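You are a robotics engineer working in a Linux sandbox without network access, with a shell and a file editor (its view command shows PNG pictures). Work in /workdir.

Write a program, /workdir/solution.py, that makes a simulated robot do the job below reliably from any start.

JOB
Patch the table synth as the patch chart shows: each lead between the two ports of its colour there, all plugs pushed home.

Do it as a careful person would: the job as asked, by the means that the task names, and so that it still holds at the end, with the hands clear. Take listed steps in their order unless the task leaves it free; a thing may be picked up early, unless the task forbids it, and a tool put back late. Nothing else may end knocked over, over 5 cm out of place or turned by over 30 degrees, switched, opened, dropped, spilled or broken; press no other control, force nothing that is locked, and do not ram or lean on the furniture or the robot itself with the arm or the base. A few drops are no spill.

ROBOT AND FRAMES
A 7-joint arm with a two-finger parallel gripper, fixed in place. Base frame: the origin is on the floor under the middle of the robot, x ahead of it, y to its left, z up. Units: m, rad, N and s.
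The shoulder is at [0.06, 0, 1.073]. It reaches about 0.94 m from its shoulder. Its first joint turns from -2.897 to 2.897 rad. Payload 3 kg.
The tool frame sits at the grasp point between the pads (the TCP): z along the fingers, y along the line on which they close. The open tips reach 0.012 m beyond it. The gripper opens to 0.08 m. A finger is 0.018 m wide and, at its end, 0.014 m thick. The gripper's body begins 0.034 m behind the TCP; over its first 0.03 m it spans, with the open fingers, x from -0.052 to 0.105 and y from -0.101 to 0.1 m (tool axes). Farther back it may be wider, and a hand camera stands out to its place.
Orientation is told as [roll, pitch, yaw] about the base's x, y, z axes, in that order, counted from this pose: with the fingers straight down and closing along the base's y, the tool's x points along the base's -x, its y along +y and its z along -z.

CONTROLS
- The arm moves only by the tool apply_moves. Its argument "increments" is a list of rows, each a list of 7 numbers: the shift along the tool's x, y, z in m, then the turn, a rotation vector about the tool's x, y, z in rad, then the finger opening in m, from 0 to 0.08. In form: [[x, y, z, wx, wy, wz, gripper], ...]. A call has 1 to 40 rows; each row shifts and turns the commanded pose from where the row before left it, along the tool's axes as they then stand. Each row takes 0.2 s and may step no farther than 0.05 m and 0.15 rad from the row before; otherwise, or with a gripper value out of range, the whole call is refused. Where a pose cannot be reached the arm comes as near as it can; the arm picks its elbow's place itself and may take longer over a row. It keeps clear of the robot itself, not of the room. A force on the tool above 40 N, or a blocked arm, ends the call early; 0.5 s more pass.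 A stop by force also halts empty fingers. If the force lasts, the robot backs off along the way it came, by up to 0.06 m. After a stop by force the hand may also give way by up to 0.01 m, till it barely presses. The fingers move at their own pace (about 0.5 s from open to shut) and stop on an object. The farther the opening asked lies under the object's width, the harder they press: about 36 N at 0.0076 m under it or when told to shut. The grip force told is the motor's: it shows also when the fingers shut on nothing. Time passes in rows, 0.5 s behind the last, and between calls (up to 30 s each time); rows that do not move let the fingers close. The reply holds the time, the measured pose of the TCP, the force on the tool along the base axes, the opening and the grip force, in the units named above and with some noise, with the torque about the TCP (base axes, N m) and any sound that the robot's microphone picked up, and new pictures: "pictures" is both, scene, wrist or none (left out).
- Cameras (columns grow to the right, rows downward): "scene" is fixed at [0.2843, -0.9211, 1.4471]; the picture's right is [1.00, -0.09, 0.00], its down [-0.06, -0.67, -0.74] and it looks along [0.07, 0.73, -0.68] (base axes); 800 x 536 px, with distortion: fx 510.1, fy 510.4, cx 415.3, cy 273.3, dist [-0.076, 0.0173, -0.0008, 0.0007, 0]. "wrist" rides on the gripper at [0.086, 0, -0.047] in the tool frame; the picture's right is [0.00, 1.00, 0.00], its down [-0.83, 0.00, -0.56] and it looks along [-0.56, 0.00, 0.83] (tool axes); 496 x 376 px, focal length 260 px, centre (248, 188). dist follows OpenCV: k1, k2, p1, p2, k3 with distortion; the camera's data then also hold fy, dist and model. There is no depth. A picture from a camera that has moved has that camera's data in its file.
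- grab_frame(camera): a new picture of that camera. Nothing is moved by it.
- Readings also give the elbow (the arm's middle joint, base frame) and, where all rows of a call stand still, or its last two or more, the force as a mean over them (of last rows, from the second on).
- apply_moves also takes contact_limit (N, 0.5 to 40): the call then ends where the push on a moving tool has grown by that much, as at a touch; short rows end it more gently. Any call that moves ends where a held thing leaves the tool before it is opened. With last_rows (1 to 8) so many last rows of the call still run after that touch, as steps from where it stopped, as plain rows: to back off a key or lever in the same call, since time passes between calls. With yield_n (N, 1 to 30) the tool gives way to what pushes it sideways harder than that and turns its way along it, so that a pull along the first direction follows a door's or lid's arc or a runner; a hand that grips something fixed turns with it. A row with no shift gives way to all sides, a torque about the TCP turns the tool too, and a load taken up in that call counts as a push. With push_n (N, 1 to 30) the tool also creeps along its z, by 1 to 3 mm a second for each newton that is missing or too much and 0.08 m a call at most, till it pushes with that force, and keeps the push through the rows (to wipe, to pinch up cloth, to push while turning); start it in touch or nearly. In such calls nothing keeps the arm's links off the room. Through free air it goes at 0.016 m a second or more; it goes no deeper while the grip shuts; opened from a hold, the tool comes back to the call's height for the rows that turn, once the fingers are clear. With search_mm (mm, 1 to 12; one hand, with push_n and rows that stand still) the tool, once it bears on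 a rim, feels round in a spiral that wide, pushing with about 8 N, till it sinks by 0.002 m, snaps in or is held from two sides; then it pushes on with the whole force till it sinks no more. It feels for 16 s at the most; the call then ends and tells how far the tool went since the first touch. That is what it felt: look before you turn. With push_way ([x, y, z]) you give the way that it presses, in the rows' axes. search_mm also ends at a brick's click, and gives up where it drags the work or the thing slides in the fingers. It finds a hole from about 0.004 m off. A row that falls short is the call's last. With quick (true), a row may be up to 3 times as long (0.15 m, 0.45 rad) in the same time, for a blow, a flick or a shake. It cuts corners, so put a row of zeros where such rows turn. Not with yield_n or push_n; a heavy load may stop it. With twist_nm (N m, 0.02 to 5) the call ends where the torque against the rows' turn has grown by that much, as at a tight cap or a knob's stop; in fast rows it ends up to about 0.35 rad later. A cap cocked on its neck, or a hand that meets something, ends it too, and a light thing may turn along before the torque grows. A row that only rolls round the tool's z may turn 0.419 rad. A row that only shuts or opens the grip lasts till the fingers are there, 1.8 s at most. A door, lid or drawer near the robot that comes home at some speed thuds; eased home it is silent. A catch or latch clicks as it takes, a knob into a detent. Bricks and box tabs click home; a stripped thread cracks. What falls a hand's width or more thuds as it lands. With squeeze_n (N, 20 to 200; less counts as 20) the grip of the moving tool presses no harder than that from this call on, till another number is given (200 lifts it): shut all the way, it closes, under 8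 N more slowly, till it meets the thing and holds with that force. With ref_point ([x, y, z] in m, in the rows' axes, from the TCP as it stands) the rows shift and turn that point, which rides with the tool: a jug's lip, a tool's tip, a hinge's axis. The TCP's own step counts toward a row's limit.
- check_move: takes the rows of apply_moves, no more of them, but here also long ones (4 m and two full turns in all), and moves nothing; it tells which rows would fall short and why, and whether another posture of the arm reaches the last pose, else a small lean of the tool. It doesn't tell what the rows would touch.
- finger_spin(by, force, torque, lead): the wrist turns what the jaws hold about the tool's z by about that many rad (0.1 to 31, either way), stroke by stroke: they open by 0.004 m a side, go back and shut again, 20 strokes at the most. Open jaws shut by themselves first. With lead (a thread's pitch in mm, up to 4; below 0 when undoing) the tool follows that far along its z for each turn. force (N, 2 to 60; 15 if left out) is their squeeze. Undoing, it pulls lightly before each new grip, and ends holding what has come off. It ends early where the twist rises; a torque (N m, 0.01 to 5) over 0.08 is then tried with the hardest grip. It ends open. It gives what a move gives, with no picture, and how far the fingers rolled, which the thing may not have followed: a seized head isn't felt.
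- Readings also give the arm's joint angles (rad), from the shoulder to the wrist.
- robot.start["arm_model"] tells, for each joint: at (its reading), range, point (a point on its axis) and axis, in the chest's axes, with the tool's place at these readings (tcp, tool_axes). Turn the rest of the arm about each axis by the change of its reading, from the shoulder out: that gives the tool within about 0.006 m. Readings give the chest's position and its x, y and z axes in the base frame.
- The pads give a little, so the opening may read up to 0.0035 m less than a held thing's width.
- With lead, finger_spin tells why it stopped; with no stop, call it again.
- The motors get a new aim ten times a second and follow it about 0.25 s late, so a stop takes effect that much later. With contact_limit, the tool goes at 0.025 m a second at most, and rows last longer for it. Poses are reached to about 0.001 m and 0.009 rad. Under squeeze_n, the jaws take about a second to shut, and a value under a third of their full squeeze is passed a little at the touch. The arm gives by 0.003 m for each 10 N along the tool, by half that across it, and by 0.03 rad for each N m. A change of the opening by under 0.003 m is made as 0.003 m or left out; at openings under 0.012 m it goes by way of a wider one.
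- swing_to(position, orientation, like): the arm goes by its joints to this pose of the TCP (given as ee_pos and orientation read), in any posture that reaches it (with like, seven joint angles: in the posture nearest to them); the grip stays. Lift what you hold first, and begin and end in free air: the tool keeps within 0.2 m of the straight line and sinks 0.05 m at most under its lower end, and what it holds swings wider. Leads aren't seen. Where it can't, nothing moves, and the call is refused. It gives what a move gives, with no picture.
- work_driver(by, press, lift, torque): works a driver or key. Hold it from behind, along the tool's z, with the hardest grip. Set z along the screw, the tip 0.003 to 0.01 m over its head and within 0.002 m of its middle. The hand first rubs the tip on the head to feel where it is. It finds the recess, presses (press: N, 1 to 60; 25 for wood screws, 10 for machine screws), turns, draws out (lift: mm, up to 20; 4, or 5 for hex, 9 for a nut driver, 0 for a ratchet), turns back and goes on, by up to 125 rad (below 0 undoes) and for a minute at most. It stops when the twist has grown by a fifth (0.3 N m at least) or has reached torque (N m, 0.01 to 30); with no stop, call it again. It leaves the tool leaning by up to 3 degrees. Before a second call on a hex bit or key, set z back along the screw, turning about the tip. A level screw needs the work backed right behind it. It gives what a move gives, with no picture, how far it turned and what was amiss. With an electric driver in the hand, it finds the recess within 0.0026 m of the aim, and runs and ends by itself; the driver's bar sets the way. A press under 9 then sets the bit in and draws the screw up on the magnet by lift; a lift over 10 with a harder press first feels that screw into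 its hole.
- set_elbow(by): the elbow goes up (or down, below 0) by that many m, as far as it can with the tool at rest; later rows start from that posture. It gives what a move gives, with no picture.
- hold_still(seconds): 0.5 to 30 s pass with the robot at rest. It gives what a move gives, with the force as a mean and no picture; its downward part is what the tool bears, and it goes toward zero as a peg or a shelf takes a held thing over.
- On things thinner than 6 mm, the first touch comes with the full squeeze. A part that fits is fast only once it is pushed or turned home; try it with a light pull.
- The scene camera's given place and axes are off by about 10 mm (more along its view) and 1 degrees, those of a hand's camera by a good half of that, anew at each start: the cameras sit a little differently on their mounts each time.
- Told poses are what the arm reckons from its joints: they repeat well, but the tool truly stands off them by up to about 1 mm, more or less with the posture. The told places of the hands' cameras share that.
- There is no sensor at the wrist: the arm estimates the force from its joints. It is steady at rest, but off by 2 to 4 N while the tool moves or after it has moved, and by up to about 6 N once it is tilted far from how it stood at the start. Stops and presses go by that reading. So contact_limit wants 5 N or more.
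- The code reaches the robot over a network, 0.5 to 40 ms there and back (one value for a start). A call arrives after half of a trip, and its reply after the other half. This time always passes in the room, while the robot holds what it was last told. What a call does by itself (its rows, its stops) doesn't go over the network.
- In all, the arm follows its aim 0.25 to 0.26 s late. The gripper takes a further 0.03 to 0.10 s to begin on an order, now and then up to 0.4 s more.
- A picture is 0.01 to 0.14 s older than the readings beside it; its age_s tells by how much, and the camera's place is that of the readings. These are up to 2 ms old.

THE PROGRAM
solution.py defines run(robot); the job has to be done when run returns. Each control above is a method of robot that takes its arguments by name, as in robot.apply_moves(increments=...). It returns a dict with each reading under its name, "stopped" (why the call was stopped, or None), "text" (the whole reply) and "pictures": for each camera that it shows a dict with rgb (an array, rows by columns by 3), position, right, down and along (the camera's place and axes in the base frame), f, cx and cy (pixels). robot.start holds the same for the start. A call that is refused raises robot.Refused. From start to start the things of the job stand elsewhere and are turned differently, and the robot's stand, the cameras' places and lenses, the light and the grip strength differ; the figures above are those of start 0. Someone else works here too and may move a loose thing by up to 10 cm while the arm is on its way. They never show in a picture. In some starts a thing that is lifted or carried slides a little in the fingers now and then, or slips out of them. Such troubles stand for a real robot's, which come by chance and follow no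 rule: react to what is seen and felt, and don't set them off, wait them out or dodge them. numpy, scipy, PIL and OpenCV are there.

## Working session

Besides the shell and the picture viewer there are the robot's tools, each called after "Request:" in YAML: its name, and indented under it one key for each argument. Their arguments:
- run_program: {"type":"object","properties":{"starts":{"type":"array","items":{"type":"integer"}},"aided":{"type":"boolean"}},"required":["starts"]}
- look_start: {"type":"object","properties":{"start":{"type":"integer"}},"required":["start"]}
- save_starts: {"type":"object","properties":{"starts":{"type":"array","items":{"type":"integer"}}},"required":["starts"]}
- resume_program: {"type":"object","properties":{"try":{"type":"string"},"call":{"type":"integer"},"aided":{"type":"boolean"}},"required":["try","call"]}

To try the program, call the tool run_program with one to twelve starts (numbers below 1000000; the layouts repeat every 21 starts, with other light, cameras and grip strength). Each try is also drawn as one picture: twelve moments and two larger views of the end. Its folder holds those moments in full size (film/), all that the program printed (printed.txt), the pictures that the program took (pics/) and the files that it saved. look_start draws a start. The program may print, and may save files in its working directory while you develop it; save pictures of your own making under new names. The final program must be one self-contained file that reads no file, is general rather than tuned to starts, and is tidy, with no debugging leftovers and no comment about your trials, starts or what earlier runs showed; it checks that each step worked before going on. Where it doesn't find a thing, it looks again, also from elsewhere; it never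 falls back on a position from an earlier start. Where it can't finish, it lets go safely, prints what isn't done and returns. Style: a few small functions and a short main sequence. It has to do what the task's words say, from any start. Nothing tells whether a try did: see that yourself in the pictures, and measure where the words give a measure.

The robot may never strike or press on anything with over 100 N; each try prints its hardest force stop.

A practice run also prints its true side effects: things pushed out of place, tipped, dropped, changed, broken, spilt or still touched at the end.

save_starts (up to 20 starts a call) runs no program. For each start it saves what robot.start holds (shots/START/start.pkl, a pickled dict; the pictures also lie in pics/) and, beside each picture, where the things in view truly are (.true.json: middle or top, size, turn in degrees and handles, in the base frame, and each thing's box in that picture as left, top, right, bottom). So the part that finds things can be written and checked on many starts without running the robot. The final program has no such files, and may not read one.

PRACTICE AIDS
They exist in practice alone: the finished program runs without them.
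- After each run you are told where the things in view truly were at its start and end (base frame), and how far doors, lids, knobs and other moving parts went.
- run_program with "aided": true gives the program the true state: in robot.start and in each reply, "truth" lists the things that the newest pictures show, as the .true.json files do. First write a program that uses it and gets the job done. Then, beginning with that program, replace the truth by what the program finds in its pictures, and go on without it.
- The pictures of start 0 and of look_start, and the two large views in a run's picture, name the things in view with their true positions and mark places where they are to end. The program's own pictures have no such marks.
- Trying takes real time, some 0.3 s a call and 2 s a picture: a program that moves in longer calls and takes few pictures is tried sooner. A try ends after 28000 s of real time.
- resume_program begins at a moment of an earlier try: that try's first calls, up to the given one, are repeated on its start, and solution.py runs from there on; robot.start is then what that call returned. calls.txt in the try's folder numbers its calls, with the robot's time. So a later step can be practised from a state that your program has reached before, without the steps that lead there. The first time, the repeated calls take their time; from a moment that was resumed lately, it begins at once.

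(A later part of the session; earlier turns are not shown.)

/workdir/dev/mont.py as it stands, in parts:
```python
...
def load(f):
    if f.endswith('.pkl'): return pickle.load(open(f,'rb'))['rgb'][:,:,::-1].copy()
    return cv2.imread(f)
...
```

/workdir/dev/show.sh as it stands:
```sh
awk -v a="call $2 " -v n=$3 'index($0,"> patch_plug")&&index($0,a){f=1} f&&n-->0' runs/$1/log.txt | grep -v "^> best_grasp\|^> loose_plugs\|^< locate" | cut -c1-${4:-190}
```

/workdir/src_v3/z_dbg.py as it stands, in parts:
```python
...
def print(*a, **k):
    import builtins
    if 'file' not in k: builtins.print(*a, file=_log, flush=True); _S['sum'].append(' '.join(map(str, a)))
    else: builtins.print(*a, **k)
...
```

Request:
run_program:
  starts: [44,48,50,53]
  aided: true

```text
start 44: the program ran to its end; ended at 1435 s after 751 calls; force stops 1, the hardest at 40 N; side effects: none; picture: runs/025_start44/film.png
truly, at the start (base frame, m): red lead middle [0.514, 0.464, 0.733]; red plug middle [0.512, 0.341, 0.737], turned 24.0 degrees; red plug middle [0.547, 0.346, 0.737], turned 22.0 degrees; yellow lead middle [0.356, -0.33, 0.733]; yellow plug middle [0.36, -0.207, 0.737], turned 162.0 degrees; yellow plug middle [0.395, -0.214, 0.737], turned 38.0 degrees; orange lead middle [0.372, 0.421, 0.733]; orange plug middle [0.365, 0.299, 0.737], turned 175.0 degrees; orange plug middle [0.401, 0.302, 0.737], turned 151.0 degrees; purple lead middle [0.539, -0.27, 0.733]; purple plug middle [0.589, -0.158, 0.737], turned 140.0 degrees; purple plug middle [0.619, -0.177, 0.737], turned 17.0 degrees; blue lead middle [0.619, 0.475, 0.733]; blue plug middle [0.593, 0.355, 0.737], turned 13.0 degrees; blue plug middle [0.629, 0.353, 0.737], turned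 163.0 degrees; green lead middle [0.462, 0.435, 0.733]
truly, at the end (base frame, m): red lead middle [0.562, 0.238, 0.798]; red plug middle [0.516, 0.239, 0.781], turned -148.0 degrees; red plug middle [0.509, 0.191, 0.781], turned -117.0 degrees; yellow lead middle [0.516, 0.205, 0.817]; yellow plug middle [0.501, 0.144, 0.781], turned -91.0 degrees; yellow plug middle [0.461, 0.199, 0.781], turned 71.0 degrees; orange lead middle [0.493, 0.163, 0.801]; orange plug middle [0.493, 0.097, 0.781], turned 143.0 degrees; orange plug middle [0.414, 0.207, 0.781], turned -146.0 degrees; purple lead middle [0.497, 0.148, 0.807]; purple plug middle [0.469, 0.246, 0.781], turned -36.0 degrees; purple plug middle [0.438, 0.057, 0.781], turned -56.0 degrees; blue lead middle [0.432, 0.097, 0.811]; blue plug middle [0.454, 0.152, 0.781], turned 145.0 degrees; blue plug middle [0.486, 0.049, 0.781], turned 101.0 degrees; green lead middle [0.471, 0.012, 0.819]

start 48: the program ran to its end; ended at 1690 s after 878 calls; force stops 4, the hardest at 197 N; side effects: none; picture: runs/025_start48/film.png
truly, at the start (base frame, m): red lead middle [0.457, 0.108, 0.735]; red plug middle [0.468, -0.012, 0.737], turned -174.0 degrees; red plug middle [0.499, -0.009, 0.737], turned -167.0 degrees; yellow lead middle [0.318, -0.588, 0.733]; yellow plug middle [0.318, -0.465, 0.737], turned 164.0 degrees; yellow plug middle [0.354, -0.47, 0.737], turned 41.0 degrees; orange lead middle [0.365, 0.181, 0.734]; orange plug middle [0.309, 0.069, 0.737], turned 157.0 degrees; orange plug middle [0.344, 0.065, 0.737], turned 160.0 degrees; purple lead middle [0.456, -0.585, 0.734]; purple plug middle [0.501, -0.471, 0.737], turned 150.0 degrees; purple plug middle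 [0.533, -0.488, 0.737], turned 151.0 degrees; blue lead middle [0.544, 0.152, 0.733]; blue plug middle [0.558, 0.03, 0.737], turned 32.0 degrees; blue plug middle [0.593, 0.04, 0.737], turned -178.0 degrees; green lead middle [0.403, 0.135, 0.735]
truly, at the end (base frame, m): red lead middle [0.434, -0.111, 0.812]; red plug middle [0.484, -0.169, 0.781], turned -51.0 degrees; red plug middle [0.486, -0.121, 0.781], turned -67.0 degrees; yellow lead middle [0.502, -0.162, 0.811]; yellow plug middle [0.481, -0.217, 0.781], turned 94.0 degrees; yellow plug middle [0.436, -0.166, 0.781], turned 74.0 degrees; orange lead middle [0.475, -0.214, 0.817]; orange plug middle [0.388, -0.164, 0.781], turned -131.0 degrees; orange plug middle [0.478, -0.265, 0.781], turned 81.0 degrees; purple lead middle [0.477, -0.204, 0.827]; purple plug middle [0.428, -0.31, 0.781], turned -158.0 degrees; purple plug middle [0.438, -0.118, 0.781], turned 42.0 degrees; blue lead middle [0.497, -0.244, 0.807]; blue plug middle [0.476, -0.313, 0.781], turned -98.0 degrees; blue plug middle [0.433, -0.214, 0.782], turned -112.0 degrees; green lead middle [0.418, -0.358, 0.818]

start 50: the program ran to its end; ended at 1147 s after 612 calls; force stops 0; side effects: none; picture: runs/025_start50/film.png
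truly, at the start (base frame, m): red lead middle [0.544, 0.408, 0.733]; red plug middle [0.52, 0.287, 0.737], turned 13.0 degrees; red plug middle [0.556, 0.285, 0.737], turned 11.0 degrees; yellow lead middle [0.351, -0.331, 0.733]; yellow plug middle [0.374, -0.21, 0.737], turned 153.0 degrees; yellow plug middle [0.408, -0.222, 0.737], turned 30.0 degrees; orange lead middle [0.397, 0.4, 0.733]; orange plug middle [0.368, 0.281, 0.737], turned 164.0 degrees; orange plug middle [0.404, 0.278, 0.737], turned 140.0 degrees; purple lead middle [0.641, -0.298, 0.733]; purple plug middle [0.602, -0.182, 0.737], turned -178.0 degrees; purple plug middle [0.637, -0.175, 0.737], turned 59.0 degrees; blue lead middle [0.603, 0.433, 0.733]; blue plug middle [0.597, 0.31, 0.737], turned 22.0 degrees; blue plug middle [0.633, 0.314, 0.737], turned 172.0 degrees; green lead middle [0.471, 0.416, 0.733]
truly, at the end (base frame, m): red lead middle [0.55, 0.187, 0.81]; red plug middle [0.518, 0.167, 0.782], turned -135.0 degrees; red plug middle [0.518, 0.119, 0.781], turned -119.0 degrees; yellow lead middle [0.517, 0.157, 0.834]; yellow plug middle [0.517, 0.071, 0.781], turned 131.0 degrees; yellow plug middle [0.47, 0.12, 0.781], turned 73.0 degrees; orange lead middle [0.459, 0.023, 0.832]; orange plug middle [0.422, 0.121, 0.781], turned 106.0 degrees; orange plug middle [0.516, 0.023, 0.782], turned 108.0 degrees; purple lead middle [0.496, 0.05, 0.825]; purple plug middle [0.467, -0.024, 0.781], turned -86.0 degrees; purple plug middle [0.47, 0.168, 0.781], turned -121.0 degrees; blue lead middle [0.478, -0.031, 0.83]; blue plug middle [0.469, 0.072, 0.781], turned 60.0 degrees; blue plug middle [0.515, -0.025, 0.781], turned 90.0 degrees; green lead middle [0.517,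 -0.061, 0.834]

start 53: the program ran to its end; ended at 1183 s after 650 calls; force stops 3, the hardest at 48 N; side effects: none; picture: runs/025_start53/film.png
truly, at the start (base frame, m): red lead middle [0.241, 0.514, 0.733]; red plug middle [0.31, 0.412, 0.737], turned 59.0 degrees; red plug middle [0.336, 0.437, 0.737], turned 57.0 degrees; yellow lead middle [0.623, -0.106, 0.733]; yellow plug middle [0.549, -0.008, 0.737], turned -159.0 degrees; yellow plug middle [0.581, 0.009, 0.737], turned 78.0 degrees; orange lead middle [0.133, 0.388, 0.733]; orange plug middle [0.214, 0.295, 0.737], turned -141.0 degrees; orange plug middle [0.237, 0.323, 0.737], turned -165.0 degrees; purple lead middle [0.803, 0.061, 0.733]; purple plug middle [0.701, 0.129, 0.737], turned -140.0 degrees; purple plug middle [0.725, 0.156, 0.737], turned 97.0 degrees; blue lead middle [0.326, 0.603, 0.733]; blue plug middle [0.369, 0.487, 0.737], turned 45.0 degrees; blue plug middle [0.401, 0.505, 0.737], turned -164.0 degrees; green lead middle [0.176, 0.489, 0.733]
truly, at the end (base frame, m): red lead middle [0.324, 0.291, 0.803]; red plug middle [0.399, 0.269, 0.781], turned -58.0 degrees; red plug middle [0.368, 0.306, 0.781], turned 7.0 degrees; yellow lead middle [0.389, 0.302, 0.816]; yellow plug middle [0.431, 0.233, 0.781], turned -169.0 degrees; yellow plug middle [0.363, 0.238, 0.781], turned 104.0 degrees; orange lead middle [0.404, 0.152, 0.811]; orange plug middle [0.327, 0.206, 0.782], turned 105.0 degrees; orange plug middle [0.462, 0.196, 0.781], turned 126.0 degrees; purple lead middle [0.416, 0.197, 0.825]; purple plug middle [0.457, 0.129, 0.781], turned -27.0 degrees; purple plug middle [0.332, 0.274, 0.781], turned -82.0 degrees; blue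 lead middle [0.458, 0.139, 0.8]; blue plug middle [0.493, 0.16, 0.782], turned 149.0 degrees; blue plug middle [0.394, 0.201, 0.781], turned -99.0 degrees; green lead middle [0.498, 0.155, 0.811]
```

```bash
cd /workdir && python3 dev/brief.py runs/025_start*; grep -n "above 40" runs/025_start*/log.txt | cut -c1-260
```

```text
== runs/025_start44

purple c21 t42: pic013 MT[4,1] tilt1 pitch0.01 pP!
purple c64 t122: pic020 MT[0,1] tilt1 pitch0.01 P!
white c100 t191: pic027 MT[4,2] tilt? pitch0.01 pPP!
white c145 t271: pic034 MT[5,0] tilt? pitch-0.01 pP!
blue c182 t341: SWING pic041 MT[4,0] tilt2 pitch0.01 pP!
blue c230 t432: pic048 MT[2,1] !measure_tip: the ports are not where they were PUT
white c283 t547: SEARCH !best_grasp: there is no room for the fingers PUT TOW g(r0.0 p0.00) PUT
blue c329 t648: pic070 MT[2,1] tilt2 pitch0.01 pP!
white c367 t718: pic077 g(r-0.1 p0.17) MT[5,0] tilt? pitch0.03 pP!
red c407 t795: pic084 MT[1,0] tilt2 pitch-0.00 pPP!
red c450 t876: pic091 MT[0,0] tilt3 pitch-0.01 pPP!
orange c493 t957: pic098 MT[1,2] tilt1 pitch0.00 P!
orange c535 t1032: pic105 g(r0.1 p0.00) MT[3,0] tilt2 pitch-0.03 prP!
yellow c574 t1104: pic112 MT[1,1] tilt2 pitch-0.01 pP!
yellow c619 t1191: pic119 g(r0.0 p0.00) MT[2,0] tilt2 pitch0.05 prprPP!
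green c662 t1272: pic126 MT[3,1] tilt? pitch0.00 P!
green c706 t1355: pic133 MT[5,1] tilt? pitch0.01 pPP!
All plugs are home.
== runs/025_start48

red c25 t48: pic015 !take: something lies in the fingers' way PUT TOW g(r0.0 p0.00) PUT
blue c68 t135: pic024 MT[2,1] tilt2 pitch-0.01 pP!
blue c110 t209: SWING pic031 g(r-0.1 p0.35) !take: something lies in the fingers' way PUT TOW g(r0.0 p0.00) PUT
blue c155 t305: pic040 g(r0.0 p0.00) !take: something lies in the fingers' way PUT TOW g(r0.0 p0.00) PUT
blue c201 t392: pic049 g(r0.1 p0.35) MT[4,0] tilt2 pitch-0.01 pPP!
yellow c244 t464: SWING pic056 MT[1,1] tilt3 pitch-0.04 pPP!
yellow c291 t554: pic063 g(r0.0 p-0.17) flip MT[2,0] !measure_tip: a plug does not stand in the fingers PUT
yellow c337 t662: SWING pic070 g(r0.0 p0.17) !take: something lies in the fingers' way PUT TOW g(r0.0 p0.00) PUT
yellow c385 t757: SWING pic079 MT[2,0] tilt3 pitch0.01 pP!
red c424 t833: SWING pic086 MT[1,0] tilt5 pitch-0.03 pP!
red c467 t919: SWING pic093 g(r0.0 p-0.17) flip MT[0,0] tilt1 pitch0.15 MT[0,0] tilt0 pitch0.00 P!
orange c539 t1033: pic103 MT[1,2] tilt3 pitch-0.02 P!
orange c580 t1114: SWING pic110 MT[3,0] tilt3 pitch0.00 pP!
purple c618 t1184: pic117 MT[0,1] tilt1 pitch0.00 pPP!
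purple c661 t1268: SWING pic124 MT[4,1] tilt2 pitch-0.00 pP!
white c705 t1363: pic131 MT[4,2] tilt? pitch-0.02 P!
white c744 t1443: pic138 MT[5,0] tilt? pitch-0.01 pP!
green c786 t1517: pic145 MT[3,1] tilt? pitch-0.02 pPPP!
green c832 t1611: pic152 MT[5,1] tilt? pitch-0.02 pP!
All plugs are home.
== runs/025_start50

white c21 t42: SWING pic013 MT[4,2] tilt? pitch0.02 pPP!
white c65 t131: pic020 MT[5,0] tilt? pitch0.02 pPP!
purple c105 t204: pic027 g(r0.1 p0.17) MT[4,1] tilt? pitch0.04 pPP!
purple c148 t281: pic034 MT[0,1] tilt1 pitch0.02 pPP!
blue c186 t352: pic041 MT[4,0] tilt3 pitch-0.02 pPP!
blue c233 t439: pic048 MT[2,1] tilt1 pitch-0.00 pP!
red c274 t512: SWING pic055 MT[1,0] tilt6 pitch-0.07 pP!
red c317 t595: pic062 MT[0,0] tilt5 pitch-0.06 pP!
orange c361 t675: pic069 MT[3,0] tilt4 pitch-0.03 pP!
orange c402 t752: pic076 MT[1,2] tilt3 pitch-0.02 P!
green c441 t823: pic083 MT[3,1] tilt? pitch-0.02 pPP!
green c487 t909: pic090 MT[5,1] tilt? pitch-0.00 P!
yellow c525 t977: pic097 MT[1,1] tilt2 pitch-0.04 pPP!
yellow c569 t1059: pic104 MT[2,0] tilt3 pitch-0.01 pPP!
All plugs are home.
== runs/025_start53

purple c23 t40: pic014 MT[4,1] tilt5 pitch-0.08 pP!
purple c66 t116: pic021 MT[0,1] tilt1 pitch-0.01 pP!
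blue c104 t188: pic028 MT[4,0] tilt5 pitch-0.05 pP!
blue c149 t271: pic035 MT[2,1] tilt1 pitch0.00 P!
red c190 t343: pic042 MT[1,0] tilt3 pitch-0.01 pPP!
red c232 t422: pic049 g(r0.0 p0.00) MT[0,0] tilt5 pitch0.02 MT[0,0] tilt5 pitch-0.15 MT[0,0] tilt6 pitch-0.00 prprP!
yellow c330 t574: SWING pic062 MT[1,1] tilt5 pitch-0.07 pP!
yellow c372 t662: REACH SWING pic069 g(r0.0 p0.00) MT[2,0] tilt6 pitch-0.01 prpPP!
orange c415 t751: pic076 MT[3,0] tilt2 pitch-0.02 pP!
orange c458 t830: pic083 !take: something lies in the fingers' way PUT TOW g(r0.0 p-0.30) PUT
orange c515 t938: pic096 MT[1,2] tilt2 pitch0.02 pP!
green c555 t1008: pic103 MT[5,1] tilt? pitch-0.09 P!
green c596 t1089: SWING pic110 MT[3,1] tilt? pitch0.01 PPPPPPP
All plugs are home.
```

```bash
cd /workdir && grep -n -i "force\b.*N\|stopped" runs/025_start48/log.txt | grep -v "contact" | cut -c1-260 | head -20; cat runs/025_start48/calls.txt | grep -i -n "stop" | cut -c1-200 | head -30; ls runs/025_start48 | head
```

```text
187:   188 {'squeeze_n': 20} [0.5192, 0.0022, 0.7453] [-0.003, 0.002, -1.476] F [-0.4, 1.6, 2.2] 0.0022  stopped in row 1: the force on the tool passed its limit at 197 N (the read
405:   464 {'push_n': 29, 'yield_n': 3} [0.4829, -0.1767, 0.8068] [0.009, -0.042, 1.437] F [1.0, -0.5, 1.5] 0.0128 snap stopped in row 5: the force on the tool passed its limit at 40 N (the readi
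001_.pkl
002_.pkl
003_.pkl
004_.pkl
005_.pkl
006_.pkl
007_read_chart.pkl
008_read_chart.pkl
009_find_leads.pkl
010_find_leads.pkl
```

View /workdir/runs/025_start48/film.png

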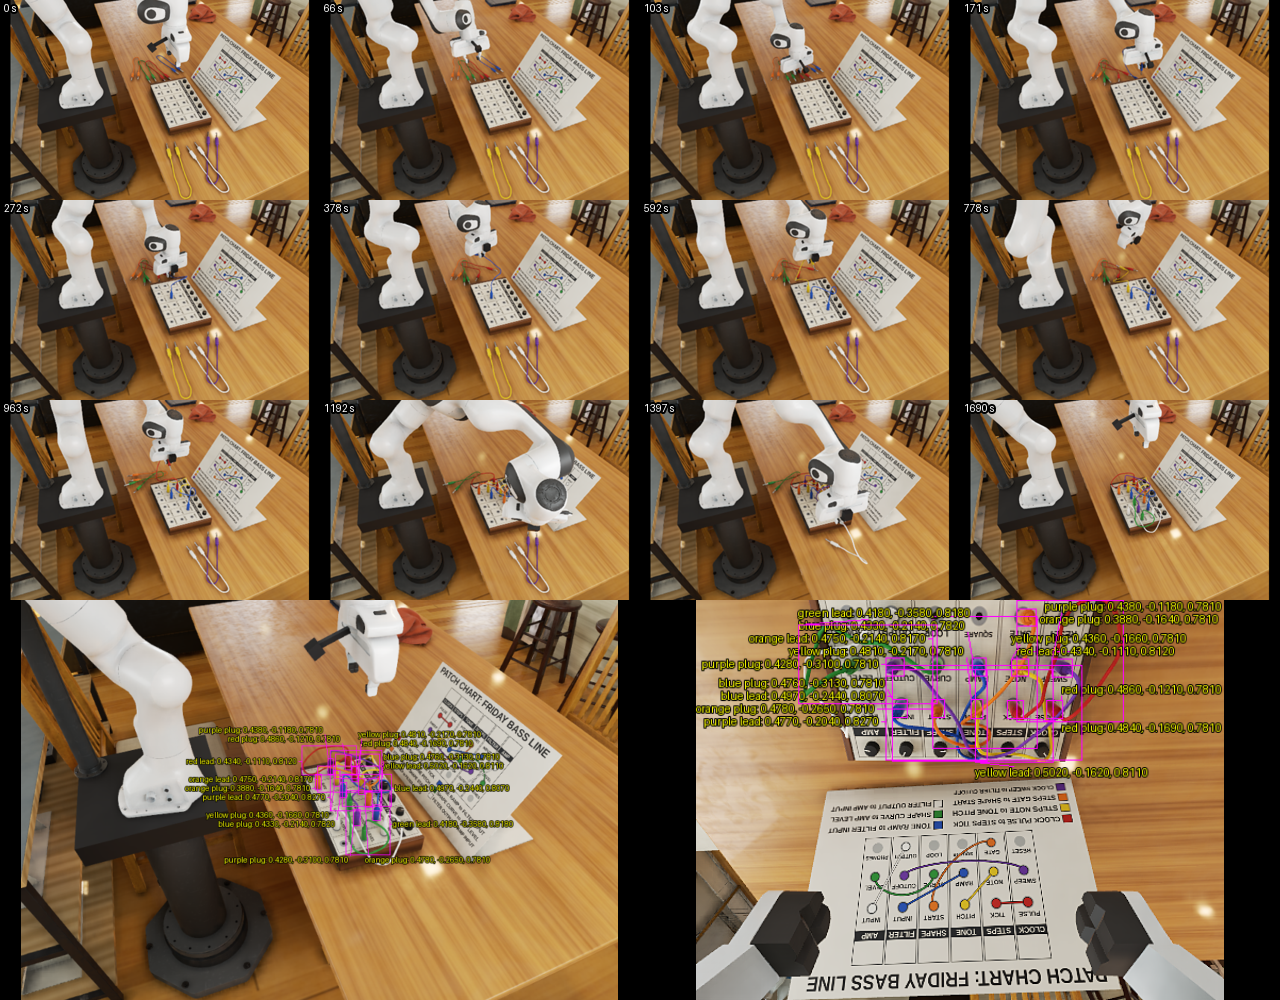

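```bash
cd /workdir && bash dev/show.sh 025_start48 155 36 300; sed -n 180,192p runs/025_start48/calls.txt | cut -c1-250; grep -n "passed its limit" runs/025_start*/log.txt | cut -c1-250
```

```text
> patch_plug [blue] call 155 t 304.8 q [0.506, -0.003, -0.487, 2.728, -0.005, 0.417, 1.218]
> pick [blue] call 155 t 304.8 q [0.506, -0.003, -0.487, 2.728, -0.005, 0.417, 1.218]
> locate [blue] call 155 t 304.8 q [0.506, -0.003, -0.487, 2.728, -0.005, 0.417, 1.218]
  pic 038_locate
  pic 039_locate
< loose_plugs [[0.9299, [0.5259 0.0483 0.7358 1.4763 0.    ]]] cpu 0.7
< best_grasp [[ 0.528   0.0441  0.7447  0.      0.35   -1.6653], 0.0230, [0.5259 0.0483 0.7358 1.4763 0.    ], [[-0.003   0.      0.0083], [0.9394 0.     0.3429]]] cpu 0.2
  pic 040_pick
  pic 041_pick
< loose_plugs [[0.9352, [0.5255 0.0457 0.7358 1.4825 0.    ]]] cpu 1.1
< best_grasp [[0.5273 0.0403 0.7423 0.     0.     0.9825], 0.0320, [0.5255 0.0457 0.7358 1.4825 0.    ], [[0.     0.     0.0065], [-1.  0.  0.]]] cpu 0.2
> take [[0.5273 0.0403 0.7423 0.     0.     0.9825]] call 165 t 314.5 q [0.778, 0.367, -0.705, 2.426, 1.089, 0.663, 0.824]
   170 {'contact_limit': 8} [0.5291, 0.0416, 0.7539] [0.0, -0.003, 0.984] F [0.8, -0.3, -0.6] 0.0319  stopped in row 16: the force on the tool changed by as much as was asked; t
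! take: something lies in the fingers' way
! pick: something lies in the fingers' way
! patch_plug: something lies in the fingers' way
blue something lies in the fingers' way
> put_down [blue] call 170 t 328.9 q [0.593, 0.531, -0.391, 2.403, 0.696, 0.309, -1.405]
  pic 042_
  pic 043_
> tow [blue] call 176 t 339.6 q [0.536, 0.11, -1.038, 2.21, -0.082, 1.236, -0.426]
  pic 044_tow
  pic 045_tow
  pic 046_tow
< best_grasp [[ 0.5203  0.002   0.7423  0.      0.     -1.488 ], 0.0140, 0.1012] cpu 0.3
> take [[ 0.5203  0.002   0.7423  0.      0.     -1.488 ], 0.0050] call 183 t 347.9 q [0.965, -0.168, -0.906, 2.447, -0.377, 0.852, -1.194]
   187 {'contact_limit': 7} [0.5208, 0.0021, 0.7421] [0.0, -0.002, -1.491] F [1.7, -0.2, 0.0] 0.0152  stopped in row 7: the force on the tool changed by as much as was asked; th
   188 {'squeeze_n': 20} [0.5192, 0.0022, 0.7453] [-0.003, 0.002, -1.476] F [-0.4, 1.6, 2.2] 0.0022  stopped in row 1: the force on the tool passed its limit at 197 N (the read
> put_down [blue, 0.1012] call 188 t 364.8 q [0.469, 0.534, -0.344, 2.426, 0.695, 0.274, 0.97]
> patch_plug [blue] call 201 t 392.3 q [0.773, 0.058, -0.731, 2.677, 0.093, 0.426, 1.169]
180 345.9 s grab_frame
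181 347.9 s apply_moves
182 347.9 s grab_frame
183 348.3 s check_move
184 357.2 s apply_moves
185 358.1 s apply_moves
186 361.8 s apply_moves
187 363.7 s apply_moves
188 364.8 s apply_moves
189 371.3 s apply_moves
190 373.4 s apply_moves
191 374.9 s apply_moves
192 376.2 s apply_moves
runs/025_start44/log.txt:632:   703 {'push_n': 29, 'yield_n': 3} [0.4436, 0.1098, 0.8067] [-0.001, 0.002, -1.157] F [-1.1, -1.5, 0.3] 0.0129 snap stopped in row 5: the force on the tool passed its limit at 40 N (the readi
runs/025_start48/log.txt:187:   188 {'squeeze_n': 20} [0.5192, 0.0022, 0.7453] [-0.003, 0.002, -1.476] F [-0.4, 1.6, 2.2] 0.0022  stopped in row 1: the force on the tool passed its limit at 197 N (the read
runs/025_start48/log.txt:314:   353 {'contact_limit': 7} [0.5887, 0.027, 0.7488] [-0.002, 0.171, -1.471] F [2.0, 0.6, -0.1] 0.022  stopped in row 4: the force on the tool passed its limit at 40 N (the readi
runs/025_start48/log.txt:405:   464 {'push_n': 29, 'yield_n': 3} [0.4829, -0.1767, 0.8068] [0.009, -0.042, 1.437] F [1.0, -0.5, 1.5] 0.0128 snap stopped in row 5: the force on the tool passed its limit at 40 N (the readi
runs/025_start48/log.txt:484:   569 {'contact_limit': 6} [0.3947, -0.1748, 0.8368] [0.003, 0.0, 1.049] F [0.7, -0.4, 0.6] 0.0128  stopped in row 5: the force on the tool passed its limit at 40 N (the readi
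runs/025_start53/log.txt:106:   92 {'contact_limit': 6} [0.3201, 0.2667, 0.8317] [0.0, 0.0, -0.632] F [0.0, -0.9, -0.9] 0.0132  stopped in row 7: the force on the tool passed its limit at 40 N (the readi
runs/025_start53/log.txt:118:   101 {'push_n': 29, 'yield_n': 3} [0.3276, 0.2768, 0.8014] [0.002, -0.019, -0.631] F [1.7, -1.4, 0.7] 0.0132 snap stopped in row 5: the force on the tool passed its limit at 40 N (the readi
runs/025_start53/log.txt:192:   187 {'push_n': 29, 'yield_n': 3} [0.3906, 0.2059, 0.8067] [-0.003, -0.001, -0.864] F [0.2, -1.6, 1.1] 0.0129 snap stopped in row 5: the force on the tool passed its limit at 48 N (the readi
```

```bash
cd /workdir && for r in 48 53 44; do grep -B8 -A1 "^! take" runs/025_start$r/log.txt | grep -v "^> best\|loose_pl\|pic " | cut -c1-230; done
```

```text
< best_grasp [[0.4629 0.0035 0.7447 0.     0.35   1.6939], 0.0230, [ 0.4659 -0.0001  0.7358  4.8355  0.    ], [[-0.003   0.      0.0083], [0.9394 0.     0.3429]]] cpu 0.2
> take [[0.4629 0.0035 0.7447 0.     0.35   1.6939]] call 35 t 67.3 q [0.654, 0.176, -0.6, 2.67, -0.705, 0.391, -0.962]
   37 {'contact_limit': 8} [0.4638, 0.0043, 0.756] [-0.002, 0.351, 1.698] F [-1.3, -0.7, 3.4] 0.0229  stopped in row 16: the force on the tool changed by as much as was asked; t
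! take: something lies in the fingers' way
! pick: something lies in the fingers' way
--
< best_grasp [[ 0.5172  0.0394  0.7468 -0.1     0.35   -1.5255], 0.0230, [0.5146 0.0432 0.7358 1.6161 0.    ], [[-0.0038  0.      0.0105], [0.9399 0.     0.3414]]] cpu 0.2
> take [[ 0.5172  0.0394  0.7468 -0.1     0.35   -1.5255]] call 122 t 229.6 q [0.546, 0.274, -0.414, 2.527, 0.3, 0.379, -1.23]
   125 {'contact_limit': 8} [0.5176, 0.0394, 0.7557] [-0.098, 0.349, -1.523] F [2.2, 0.5, -1.1] 0.0231  stopped in row 16: the force on the tool changed by as much as was asked; t
! take: something lies in the fingers' way
! pick: something lies in the fingers' way
--
< best_grasp [[0.5273 0.0403 0.7423 0.     0.     0.9825], 0.0320, [0.5255 0.0457 0.7358 1.4825 0.    ], [[0.     0.     0.0065], [-1.  0.  0.]]] cpu 0.2
> take [[0.5273 0.0403 0.7423 0.     0.     0.9825]] call 165 t 314.5 q [0.778, 0.367, -0.705, 2.426, 1.089, 0.663, 0.824]
   170 {'contact_limit': 8} [0.5291, 0.0416, 0.7539] [0.0, -0.003, 0.984] F [0.8, -0.3, -0.6] 0.0319  stopped in row 16: the force on the tool changed by as much as was asked; t
! take: something lies in the fingers' way
! pick: something lies in the fingers' way
--
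< best_grasp [[ 0.5884  0.0268  0.7436  0.      0.17   -1.472 ], 0.0230, [0.588  0.0308 0.7358 1.6696 0.    ], [[-0.0013  0.      0.0077], [ 0.9856 -0.      0.1692]]] cpu 0.2
> take [[ 0.5884  0.0268  0.7436  0.      0.17   -1.472 ]] call 349 t 680.7 q [2.379, -0.534, -2.402, 2.265, -0.382, 0.532, 1.726]
   353 {'contact_limit': 7} [0.5887, 0.027, 0.7488] [-0.002, 0.171, -1.471] F [2.0, 0.6, -0.1] 0.022  stopped in row 4: the force on the tool passed its limit at 40 N (the readi
! take: something lies in the fingers' way
! pick: something lies in the fingers' way
< best_grasp [[0.6307 0.0353 0.7446 0.     0.35   2.6644], 0.0230, [0.6343 0.0335 0.7358 5.806  0.    ], [[-0.003  -0.      0.0083], [0.9394 0.     0.3429]]] cpu 0.2
> take [[0.6307 0.0353 0.7446 0.     0.35   2.6644]] call 468 t 843.6 q [0.37, 0.463, -0.325, 2.299, -0.436, 0.117, -2.135]
   473 {'contact_limit': 7} [0.6325, 0.0343, 0.7534] [-0.007, 0.349, 2.658] F [2.4, -0.2, 3.5] 0.0231  stopped in row 5: the force on the tool changed by as much as was asked; th
! take: something lies in the fingers' way
! pick: something lies in the fingers' way
```

```bash
cd /workdir && cat dev/mont.py; R=runs/025_start48; python3 dev/mont.py v/a.png 3 1.3 $R/016_pick.pkl $R/032_pick.pkl $R/041_pick.pkl $R/071_pick.pkl runs/025_start53/084_pick.pkl $R/046_tow.pkl
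```

```text
import sys, pickle, numpy as np, cv2
def load(f):
    if f.endswith('.pkl'): return pickle.load(open(f,'rb'))['rgb'][:,:,::-1].copy()
    return cv2.imread(f)
out, cols, sc = sys.argv[1], int(sys.argv[2]), float(sys.argv[3])
ims=[]
for f in sys.argv[4:]:
    crop=None
    if ':' in f: f,c=f.split(':'); crop=[int(v) for v in c.split(',')]
    im=load(f)
    if crop: im=im[crop[1]:crop[3],crop[0]:crop[2]]
    im=cv2.resize(im,None,fx=sc,fy=sc,interpolation=cv2.INTER_CUBIC if sc>1 else cv2.INTER_AREA)
    cv2.putText(im,f.split('/')[-1][:-4],(5,15),0,0.5,(255,0,255),1); ims.append(im)
h=max(i.shape[0] for i in ims); w=max(i.shape[1] for i in ims)
ims=[cv2.copyMakeBorder(i,0,h-i.shape[0],0,w-i.shape[1],0) for i in ims]
while len(ims)%cols: ims.append(np.zeros_like(ims[0]))
cv2.imwrite(out,np.vstack([np.hstack(ims[i:i+cols]) for i in range(0,len(ims),cols)]))
```

View /workdir/v/a.png

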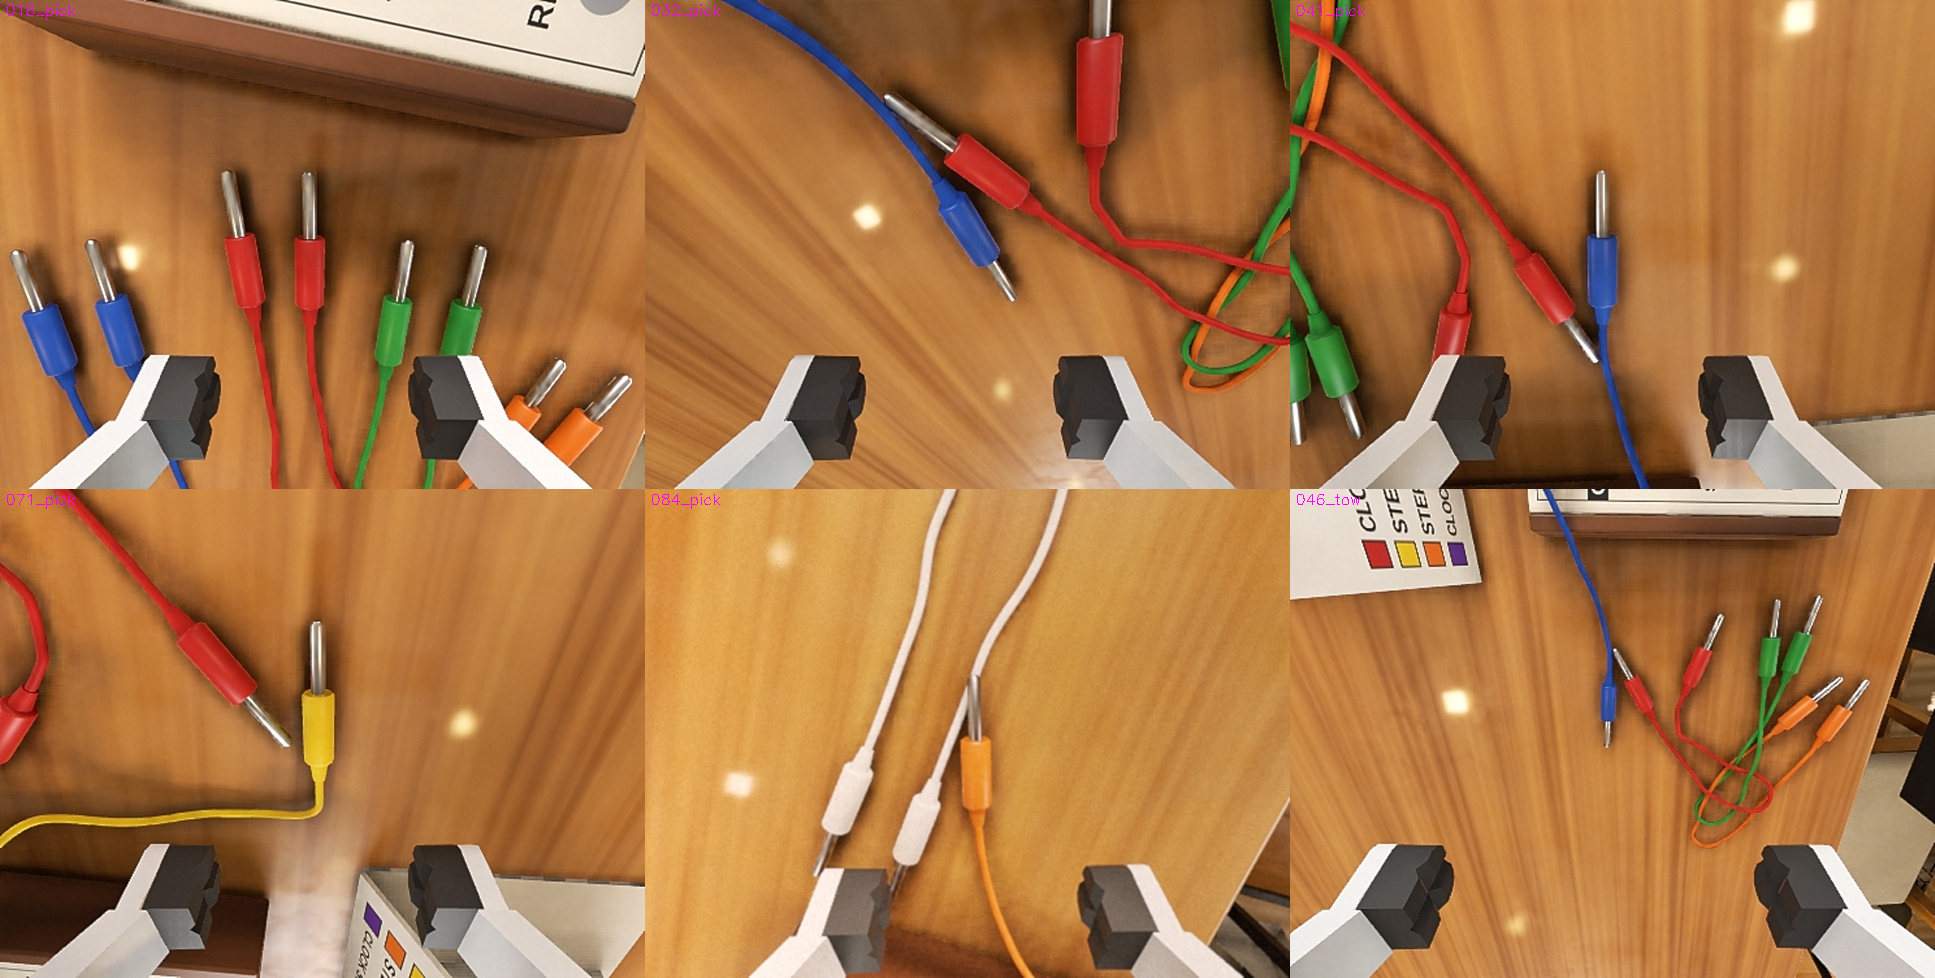

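```bash
cd /workdir && bash dev/show.sh 025_start44 230 48 230
```

```text
> patch_plug [blue] call 230 t 432.2 q [-0.147, 0.037, 0.15, 2.599, 0.028, 0.508, 1.4]
> pick [blue] call 230 t 432.2 q [-0.147, 0.037, 0.15, 2.599, 0.028, 0.508, 1.4]
> locate [blue] call 230 t 432.2 q [-0.147, 0.037, 0.15, 2.599, 0.028, 0.508, 1.4]
  pic 046_locate
  pic 047_locate
< loose_plugs [[0.9327, [ 0.4977 -0.2486  0.7358  4.997   0.    ]]] cpu 0.6
< best_grasp [[ 0.4966 -0.2448  0.7447  0.      0.35    1.8554], 0.0230, [ 0.4977 -0.2486  0.7358  4.997   0.    ], [[-0.003   0.      0.0083], [ 0.9394 -0.      0.3429]]] cpu 0.2
  pic 048_pick
  pic 049_pick
< loose_plugs [[0.9149, [ 0.4973 -0.2458  0.7358  5.0116  0.    ]]] cpu 0.8
< best_grasp [[ 0.4961 -0.2419  0.7447  0.      0.35    1.87  ], 0.0230, [ 0.4973 -0.2458  0.7358  5.0116  0.    ], [[-0.003   0.      0.0083], [ 0.9394 -0.      0.3429]]] cpu 0.2
> take [[ 0.4961 -0.2419  0.7447  0.      0.35    1.87  ]] call 240 t 445.3 q [-0.246, 0.326, -0.307, 2.456, -0.895, 0.187, -1.513]
< pick [[-0.003   0.      0.0083], [ 0.9394 -0.      0.3429]] cpu 1.7
> stand_up [[-0.003   0.      0.0083], [ 0.9394 -0.      0.3429]] call 246 t 457.6 q [-0.209, 0.456, -0.358, 2.403, -1.038, 0.105, -1.361]
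< stand_up [-0.0059  0.      0.0593] cpu 0.1
> measure_tip [[2, 1], [-0.0059  0.      0.0593], -1.1821] call 255 t 481.4 q [-0.103, 0.222, -0.084, 2.447, 0.037, 0.478, 1.463]
   256 {} [0.4505, 0.0997, 0.9329] [0.003, -0.004, -1.182] F [-0.8, -0.4, -1.1] 0.0129 pop None
  pic 050_measure_tip
   truth in hand blue plug [-0.0061  0.0001  0.0249] 1
! measure_tip: the ports are not where they were
! patch_plug: the ports are not where they were
blue the ports are not where they were
> put_down [blue] call 257 t 484.9 q [0.136, -0.197, 0.119, 2.7, 0.035, 0.635, 1.405]
   266 {'contact_limit': 10, 'squeeze_n': 20} [0.5928, -0.2432, 0.7847] [0.0, 0.501, 1.932] F [-2.7, 1.4, 7.7] 0.0133  None
  pic 051_
  pic 052_
  pic 053_
  pic 054_
  pic 055_
  pic 056_
> patch_plug [white] call 283 t 546.8 q [0.293, -0.021, -0.056, 2.306, 0.154, 1.234, 0.314]
> pick [white] call 283 t 546.8 q [0.293, -0.021, -0.056, 2.306, 0.154, 1.234, 0.314]
> locate [white] call 283 t 546.8 q [0.293, -0.021, -0.056, 2.306, 0.154, 1.234, 0.314]
> find_leads [[white]] call 283 t 546.8 q [0.293, -0.021, -0.056, 2.306, 0.154, 1.234, 0.314]
  pic 057_find_leads
  pic 058_find_leads
< loose_plugs [[0.5228, [0.3404 0.6089 0.8194 0.6935 0.4652]]] cpu 1.7
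  pic 059_find_leads
  pic 060_find_leads
< loose_plugs [[0.5566, [ 0.6717 -0.4527  0.7354 -0.1332  0.    ]]] cpu 1.8
  pic 061_locate
```

```bash
cd /workdir && bash dev/show.sh 025_start53 232 62 200;  bash dev/show.sh 025_start53 596 50 200 | tail -32
```

```text
> patch_plug [red] call 232 t 421.8 q [1.246, 0.017, -0.59, 2.637, 0.047, 0.489, -1.33]
> pick [red] call 232 t 421.8 q [1.246, 0.017, -0.59, 2.637, 0.047, 0.489, -1.33]
> locate [red] call 232 t 421.8 q [1.246, 0.017, -0.59, 2.637, 0.047, 0.489, -1.33]
  pic 047_locate
  pic 048_locate
< loose_plugs [[0.9719, [0.2979 0.4677 0.7358 1.6566 0.    ]]] cpu 1.3
< best_grasp [[0.2983 0.4637 0.7423 0.     0.     1.6566], 0.0230, [0.2979 0.4677 0.7358 1.6566 0.    ], [[0.     0.     0.0065], [-1. -0.  0.]]] cpu 0.2
  pic 049_pick
  pic 050_pick
< loose_plugs [[0.9574, [0.2982 0.4691 0.7358 1.6602 0.    ]]] cpu 0.5
< best_grasp [[0.2985 0.4651 0.7423 0.     0.     1.6602], 0.0230, [0.2982 0.4691 0.7358 1.6602 0.    ], [[0.     0.     0.0065], [-1. -0.  0.]]] cpu 0.2
> take [[0.2985 0.4651 0.7423 0.     0.     1.6602]] call 242 t 444.4 q [1.367, 0.382, -0.25, 2.316, 0.208, 0.463, -0.716]
< pick [[0.     0.     0.0065], [-1. -0.  0.]] cpu 2.3
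> stand_up [[0.     0.     0.0065], [-1. -0.  0.]] call 249 t 457.0 q [1.339, 0.485, -0.209, 2.292, 0.258, 0.38, -0.747]
< stand_up [0.0059 0.     0.0575] cpu 0.1
> measure_tip [[0, 0], [0.0059 0.     0.0575], -0.6381] call 255 t 478.3 q [1.613, 0.318, -0.714, 2.424, 0.414, 0.508, 1.417]
  pic 051_measure_tip
   truth in hand red plug [0.0022 0.0003 0.0169] 5
   259 {'contact_limit': 6} [0.365, 0.2927, 0.8272] [0.003, 0.002, -0.639] F [0.2, -0.2, 0.3] 0.0135  stopped in row 7: the force on the tool changed by as much as was asked; th
  pic 052_measure_tip
   truth in hand red plug [ 0.0021 -0.0001  0.0168] 5
  pic 053_measure_tip
   truth in hand red plug [ 0.0022 -0.0002  0.0166] 5
< find_pin [0.6623839, -0.0006, 0.0540] cpu 0.0
< measure_tip [ 0.005  -0.0006  0.0534] cpu 0.3
> enter [[0, 0], [ 0.005  -0.0006  0.0534], -0.6381, 0.0161] call 264 t 491.4 q [1.655, 0.276, -0.792, 2.587, 0.518, 0.412, 1.038]
   268 {'contact_limit': 6} [0.3735, 0.3024, 0.8257] [0.009, 0.019, -0.632] F [-1.2, -3.3, 6.2] 0.0139  stopped in row 4: the force on the tool changed by as much as was asked; th
   271 {'contact_limit': 6} [0.3746, 0.3016, 0.8256] [-0.002, 0.012, -0.64] F [-0.5, -0.5, 0.8] 0.0135  stopped in row 4: the force on the tool changed by as much as was asked; th
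   274 {'contact_limit': 6} [0.3714, 0.3035, 0.8268] [-0.002, 0.012, -0.641] F [-0.3, -0.8, 0.2] 0.0135  stopped in row 4: the force on the tool changed by as much as was asked; th
   278 {'contact_limit': 6} [0.3725, 0.3005, 0.8245] [0.011, 0.01, -0.64] F [1.6, 0.4, 1.0] 0.0135  stopped in row 5: the force on the tool changed by as much as was asked; th
   282 {'contact_limit': 6} [0.3751, 0.3033, 0.8262] [-0.002, 0.022, -0.64] F [-1.1, -0.5, 0.8] 0.0135  stopped in row 4: the force on the tool changed by as much as was asked; th
> measure_tip [[0, 0], [0.0059 0.     0.0575], -0.6381] call 283 t 511.0 q [1.609, 0.264, -0.763, 2.578, 0.513, 0.422, 1.03]
  pic 054_measure_tip
   truth in hand red plug [0.0026 0.     0.0162] 5
   287 {'contact_limit': 6} [0.3653, 0.2929, 0.8271] [0.0, 0.005, -0.637] F [-0.1, 0.8, 1.3] 0.0139  stopped in row 7: the force on the tool changed by as much as was asked; th
  pic 055_measure_tip
   truth in hand red plug [0.0026 0.0007 0.0162] 6
  pic 056_measure_tip
   truth in hand red plug [ 0.0029 -0.0004  0.0161] 5
< find_pin [0.6959336, -0.0004, 0.0770] cpu 0.0
< measure_tip [ 0.0203 -0.0011  0.0533] cpu 0.3
> enter [[0, 0], [ 0.0203 -0.0011  0.0533], -0.6381, -0.1500] call 292 t 525.2 q [1.646, 0.295, -0.815, 2.574, 0.55, 0.417, 0.981]
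   296 {'contact_limit': 6} [0.3777, 0.2984, 0.8271] [0.0, -0.154, -0.64] F [-1.1, -0.8, 1.6] 0.0139  stopped in row 4: the force on the tool changed by as much as was asked; th
   299 {'contact_limit': 6} [0.3805, 0.2972, 0.8273] [0.002, -0.15, -0.644] F [-3.2, -2.2, 11.5] 0.0139  stopped in row 4: the force on the tool changed by as much as was asked; th
   302 {'contact_limit': 6} [0.3759, 0.3, 0.8271] [0.002, -0.148, -0.635] F [0.2, -0.7, 2.0] 0.0139  stopped in row 4: the force on the tool changed by as much as was asked; th
   305 {'contact_limit': 6} [0.3771, 0.2971, 0.8268] [-0.002, -0.159, -0.634] F [0.1, -0.9, -0.2] 0.0139  stopped in row 5: the force on the tool changed by as much as was asked; th
   308 {'contact_limit': 6} [0.3791, 0.3003, 0.8267] [0.002, -0.15, -0.644] F [-0.3, -0.7, 0.7] 0.0139  stopped in row 5: the force on the tool changed by as much as was asked; th
> measure_tip [[0, 0], [0.0059 0.     0.0575], -0.6381] call 309 t 543.4 q [1.84, 0.337, -0.949, 2.604, 0.36, 0.356, 1.223]
  pic 057_measure_tip
   truth in hand red plug [ 0.003  -0.0003  0.0163] 6
   313 {'contact_limit': 6} [0.3651, 0.2923, 0.8265] [-0.005, -0.002, -0.639] F [0.7, 0.6, 1.1] 0.0139  stopped in row 7: the force on the tool changed by as much as was asked; th
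  pic 058_measure_tip
   truth in hand red plug [ 0.0027 -0.0004  0.0156] 6
  pic 059_measure_tip
   truth in hand red plug [0.0033 0.0001 0.015 ] 6
< find_pin [0.64431775, 0.0001, 0.0545] cpu 0.0
< measure_tip [0.006  0.0001 0.0527] cpu 0.3
< best_grasp [[0.7043 0.05   0.7445 0.     0.35   2.8884], 0.0230, [0.7082 0.049  0.7357 6.03   0.    ], [[-0.003   0.      0.0083], [0.9394 0.     0.3429]]] cpu 0.2
  pic 110_pick
  pic 111_pick
< loose_plugs [[0.9275, [0.7067 0.05   0.7357 6.0127 0.    ]]] cpu 0.3
< best_grasp [[0.7029 0.0511 0.7445 0.     0.35   2.8711], 0.0230, [0.7067 0.05   0.7357 6.0127 0.    ], [[-0.003   0.      0.0083], [0.9394 0.     0.3429]]] cpu 0.2
> take [[0.7029 0.0511 0.7445 0.     0.35   2.8711]] call 608 t 1106.9 q [0.089, 0.583, -0.042, 2.053, -0.449, 0.185, -2.403]
   612 {'contact_limit': 7} [0.7038, 0.0515, 0.7471] [0.002, 0.349, 2.873] F [0.3, 0.7, 1.0] 0.0228  stopped in row 6: the force on the tool changed by as much as was asked; th
< pick [[-0.003   0.      0.0083], [0.9394 0.     0.3429]] cpu 1.4
> stand_up [[-0.003   0.      0.0083], [0.9394 0.     0.3429]] call 614 t 1118.4 q [0.12, 0.672, -0.079, 2.016, -0.494, 0.141, -2.328]
< stand_up [-0.0059  0.      0.0593] cpu 0.2
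> measure_tip [[3, 1], [-0.0059  0.      0.0593], -0.8590] call 623 t 1142.6 q [0.553, 0.386, -0.293, 2.203, 0.197, 0.574, 0.974]
  pic 112_measure_tip
   627 {'contact_limit': 6} [0.4129, 0.1625, 0.8353] [0.001, -0.002, -0.859] F [-0.8, 0.3, 0.1] 0.0132  stopped in row 5: the force on the tool changed by as much as was asked; th
  pic 113_measure_tip
  pic 114_measure_tip
< find_pin [0.7955345, -0.0004, 0.0628] cpu 0.0
< measure_tip [-0.0063 -0.0004  0.0616] cpu 0.3
> enter [[3, 1], [-0.0063 -0.0004  0.0616], -0.8590, 0.0067] call 632 t 1155.9 q [0.641, 0.084, -0.192, 2.726, 0.047, 0.332, 1.272]
< enter True cpu 0.0
> push_home [[3, 1], [-0.0063 -0.0004  0.0616]] call 634 t 1158.9 q [0.623, 0.152, -0.164, 2.717, 0.12, 0.276, 1.204]
   635 {'push_n': 29, 'yield_n': 3} [0.4221, 0.1695, 0.8088] [0.003, 0.001, -0.86] F [-4.7, -4.6, 24.1] 0.0132  None
   636 {'push_n': 29, 'yield_n': 3} [0.4211, 0.1689, 0.807] [0.011, 0.001, -0.859] F [-2.6, -0.8, 27.5] 0.0132  None
   637 {'push_n': 29, 'yield_n': 3} [0.4212, 0.1687, 0.8057] [0.011, 0.001, -0.859] F [-2.8, -0.7, 26.8] 0.0132  None
   638 {'push_n': 29, 'yield_n': 3} [0.4213, 0.1687, 0.8052] [0.012, 0.001, -0.859] F [-3.2, -0.9, 26.7] 0.0132  None
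   639 {'push_n': 29, 'yield_n': 3} [0.4213, 0.1687, 0.8047] [0.012, 0.001, -0.859] F [-4.3, -1.3, 30.6] 0.0132  None
   640 {'push_n': 29, 'yield_n': 3} [0.4214, 0.1689, 0.8044] [0.012, 0.0, -0.861] F [-1.7, -3.0, 27.6] 0.0132  None
   641 {'push_n': 29, 'yield_n': 3} [0.4214, 0.1689, 0.8044] [0.012, 0.0, -0.861] F [-2.5, -3.2, 30.5] 0.0132  None
   642 {} [0.4212, 0.1688, 0.8052] [0.005, 0.005, -0.859] F [4.9, 0.6, 6.0] 0.0132  None
   643 {'contact_limit': 14} [0.421, 0.1689, 0.8054] [0.005, 0.005, -0.857] F [5.2, 1.9, -2.2] 0.0132  stopped in row 3: the force on the tool changed by as much as was asked; th
  pic 115_
All plugs are home.
  pic 116_end
```

```bash
cd /workdir && R=runs/025_start53; python3 dev/mont.py v/a.png 3 1.3 $R/112_measure_tip.pkl $R/114_measure_tip.pkl $R/115_.pkl runs/025_start44/050_measure_tip.pkl runs/025_start44/051_.pkl runs/025_start44/046_locate.pkl; ls $R/film; python3 - <<'EOF'
import pickle
for f in ('115_','116_end'):
    p=pickle.load(open(f'runs/025_start53/{f}.pkl','rb'))
    print([(t['name'],t['centre'],t.get('tilt')) for t in p['truth'] if 'green' in t['name'] or 'white' in t['name']], len(p['truth']))
EOF
```

```text
00_0s.png
01_44s.png
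02_86s.png
03_130s.png
04_195s.png
05_280s.png
06_391s.png
07_548s.png
08_760s.png
09_889s.png
10_1041s.png
11_1183s.png
[('green lead', [0.498, 0.155, 0.811], None)] 16
[('green lead', [0.498, 0.155, 0.811], None)] 16
```

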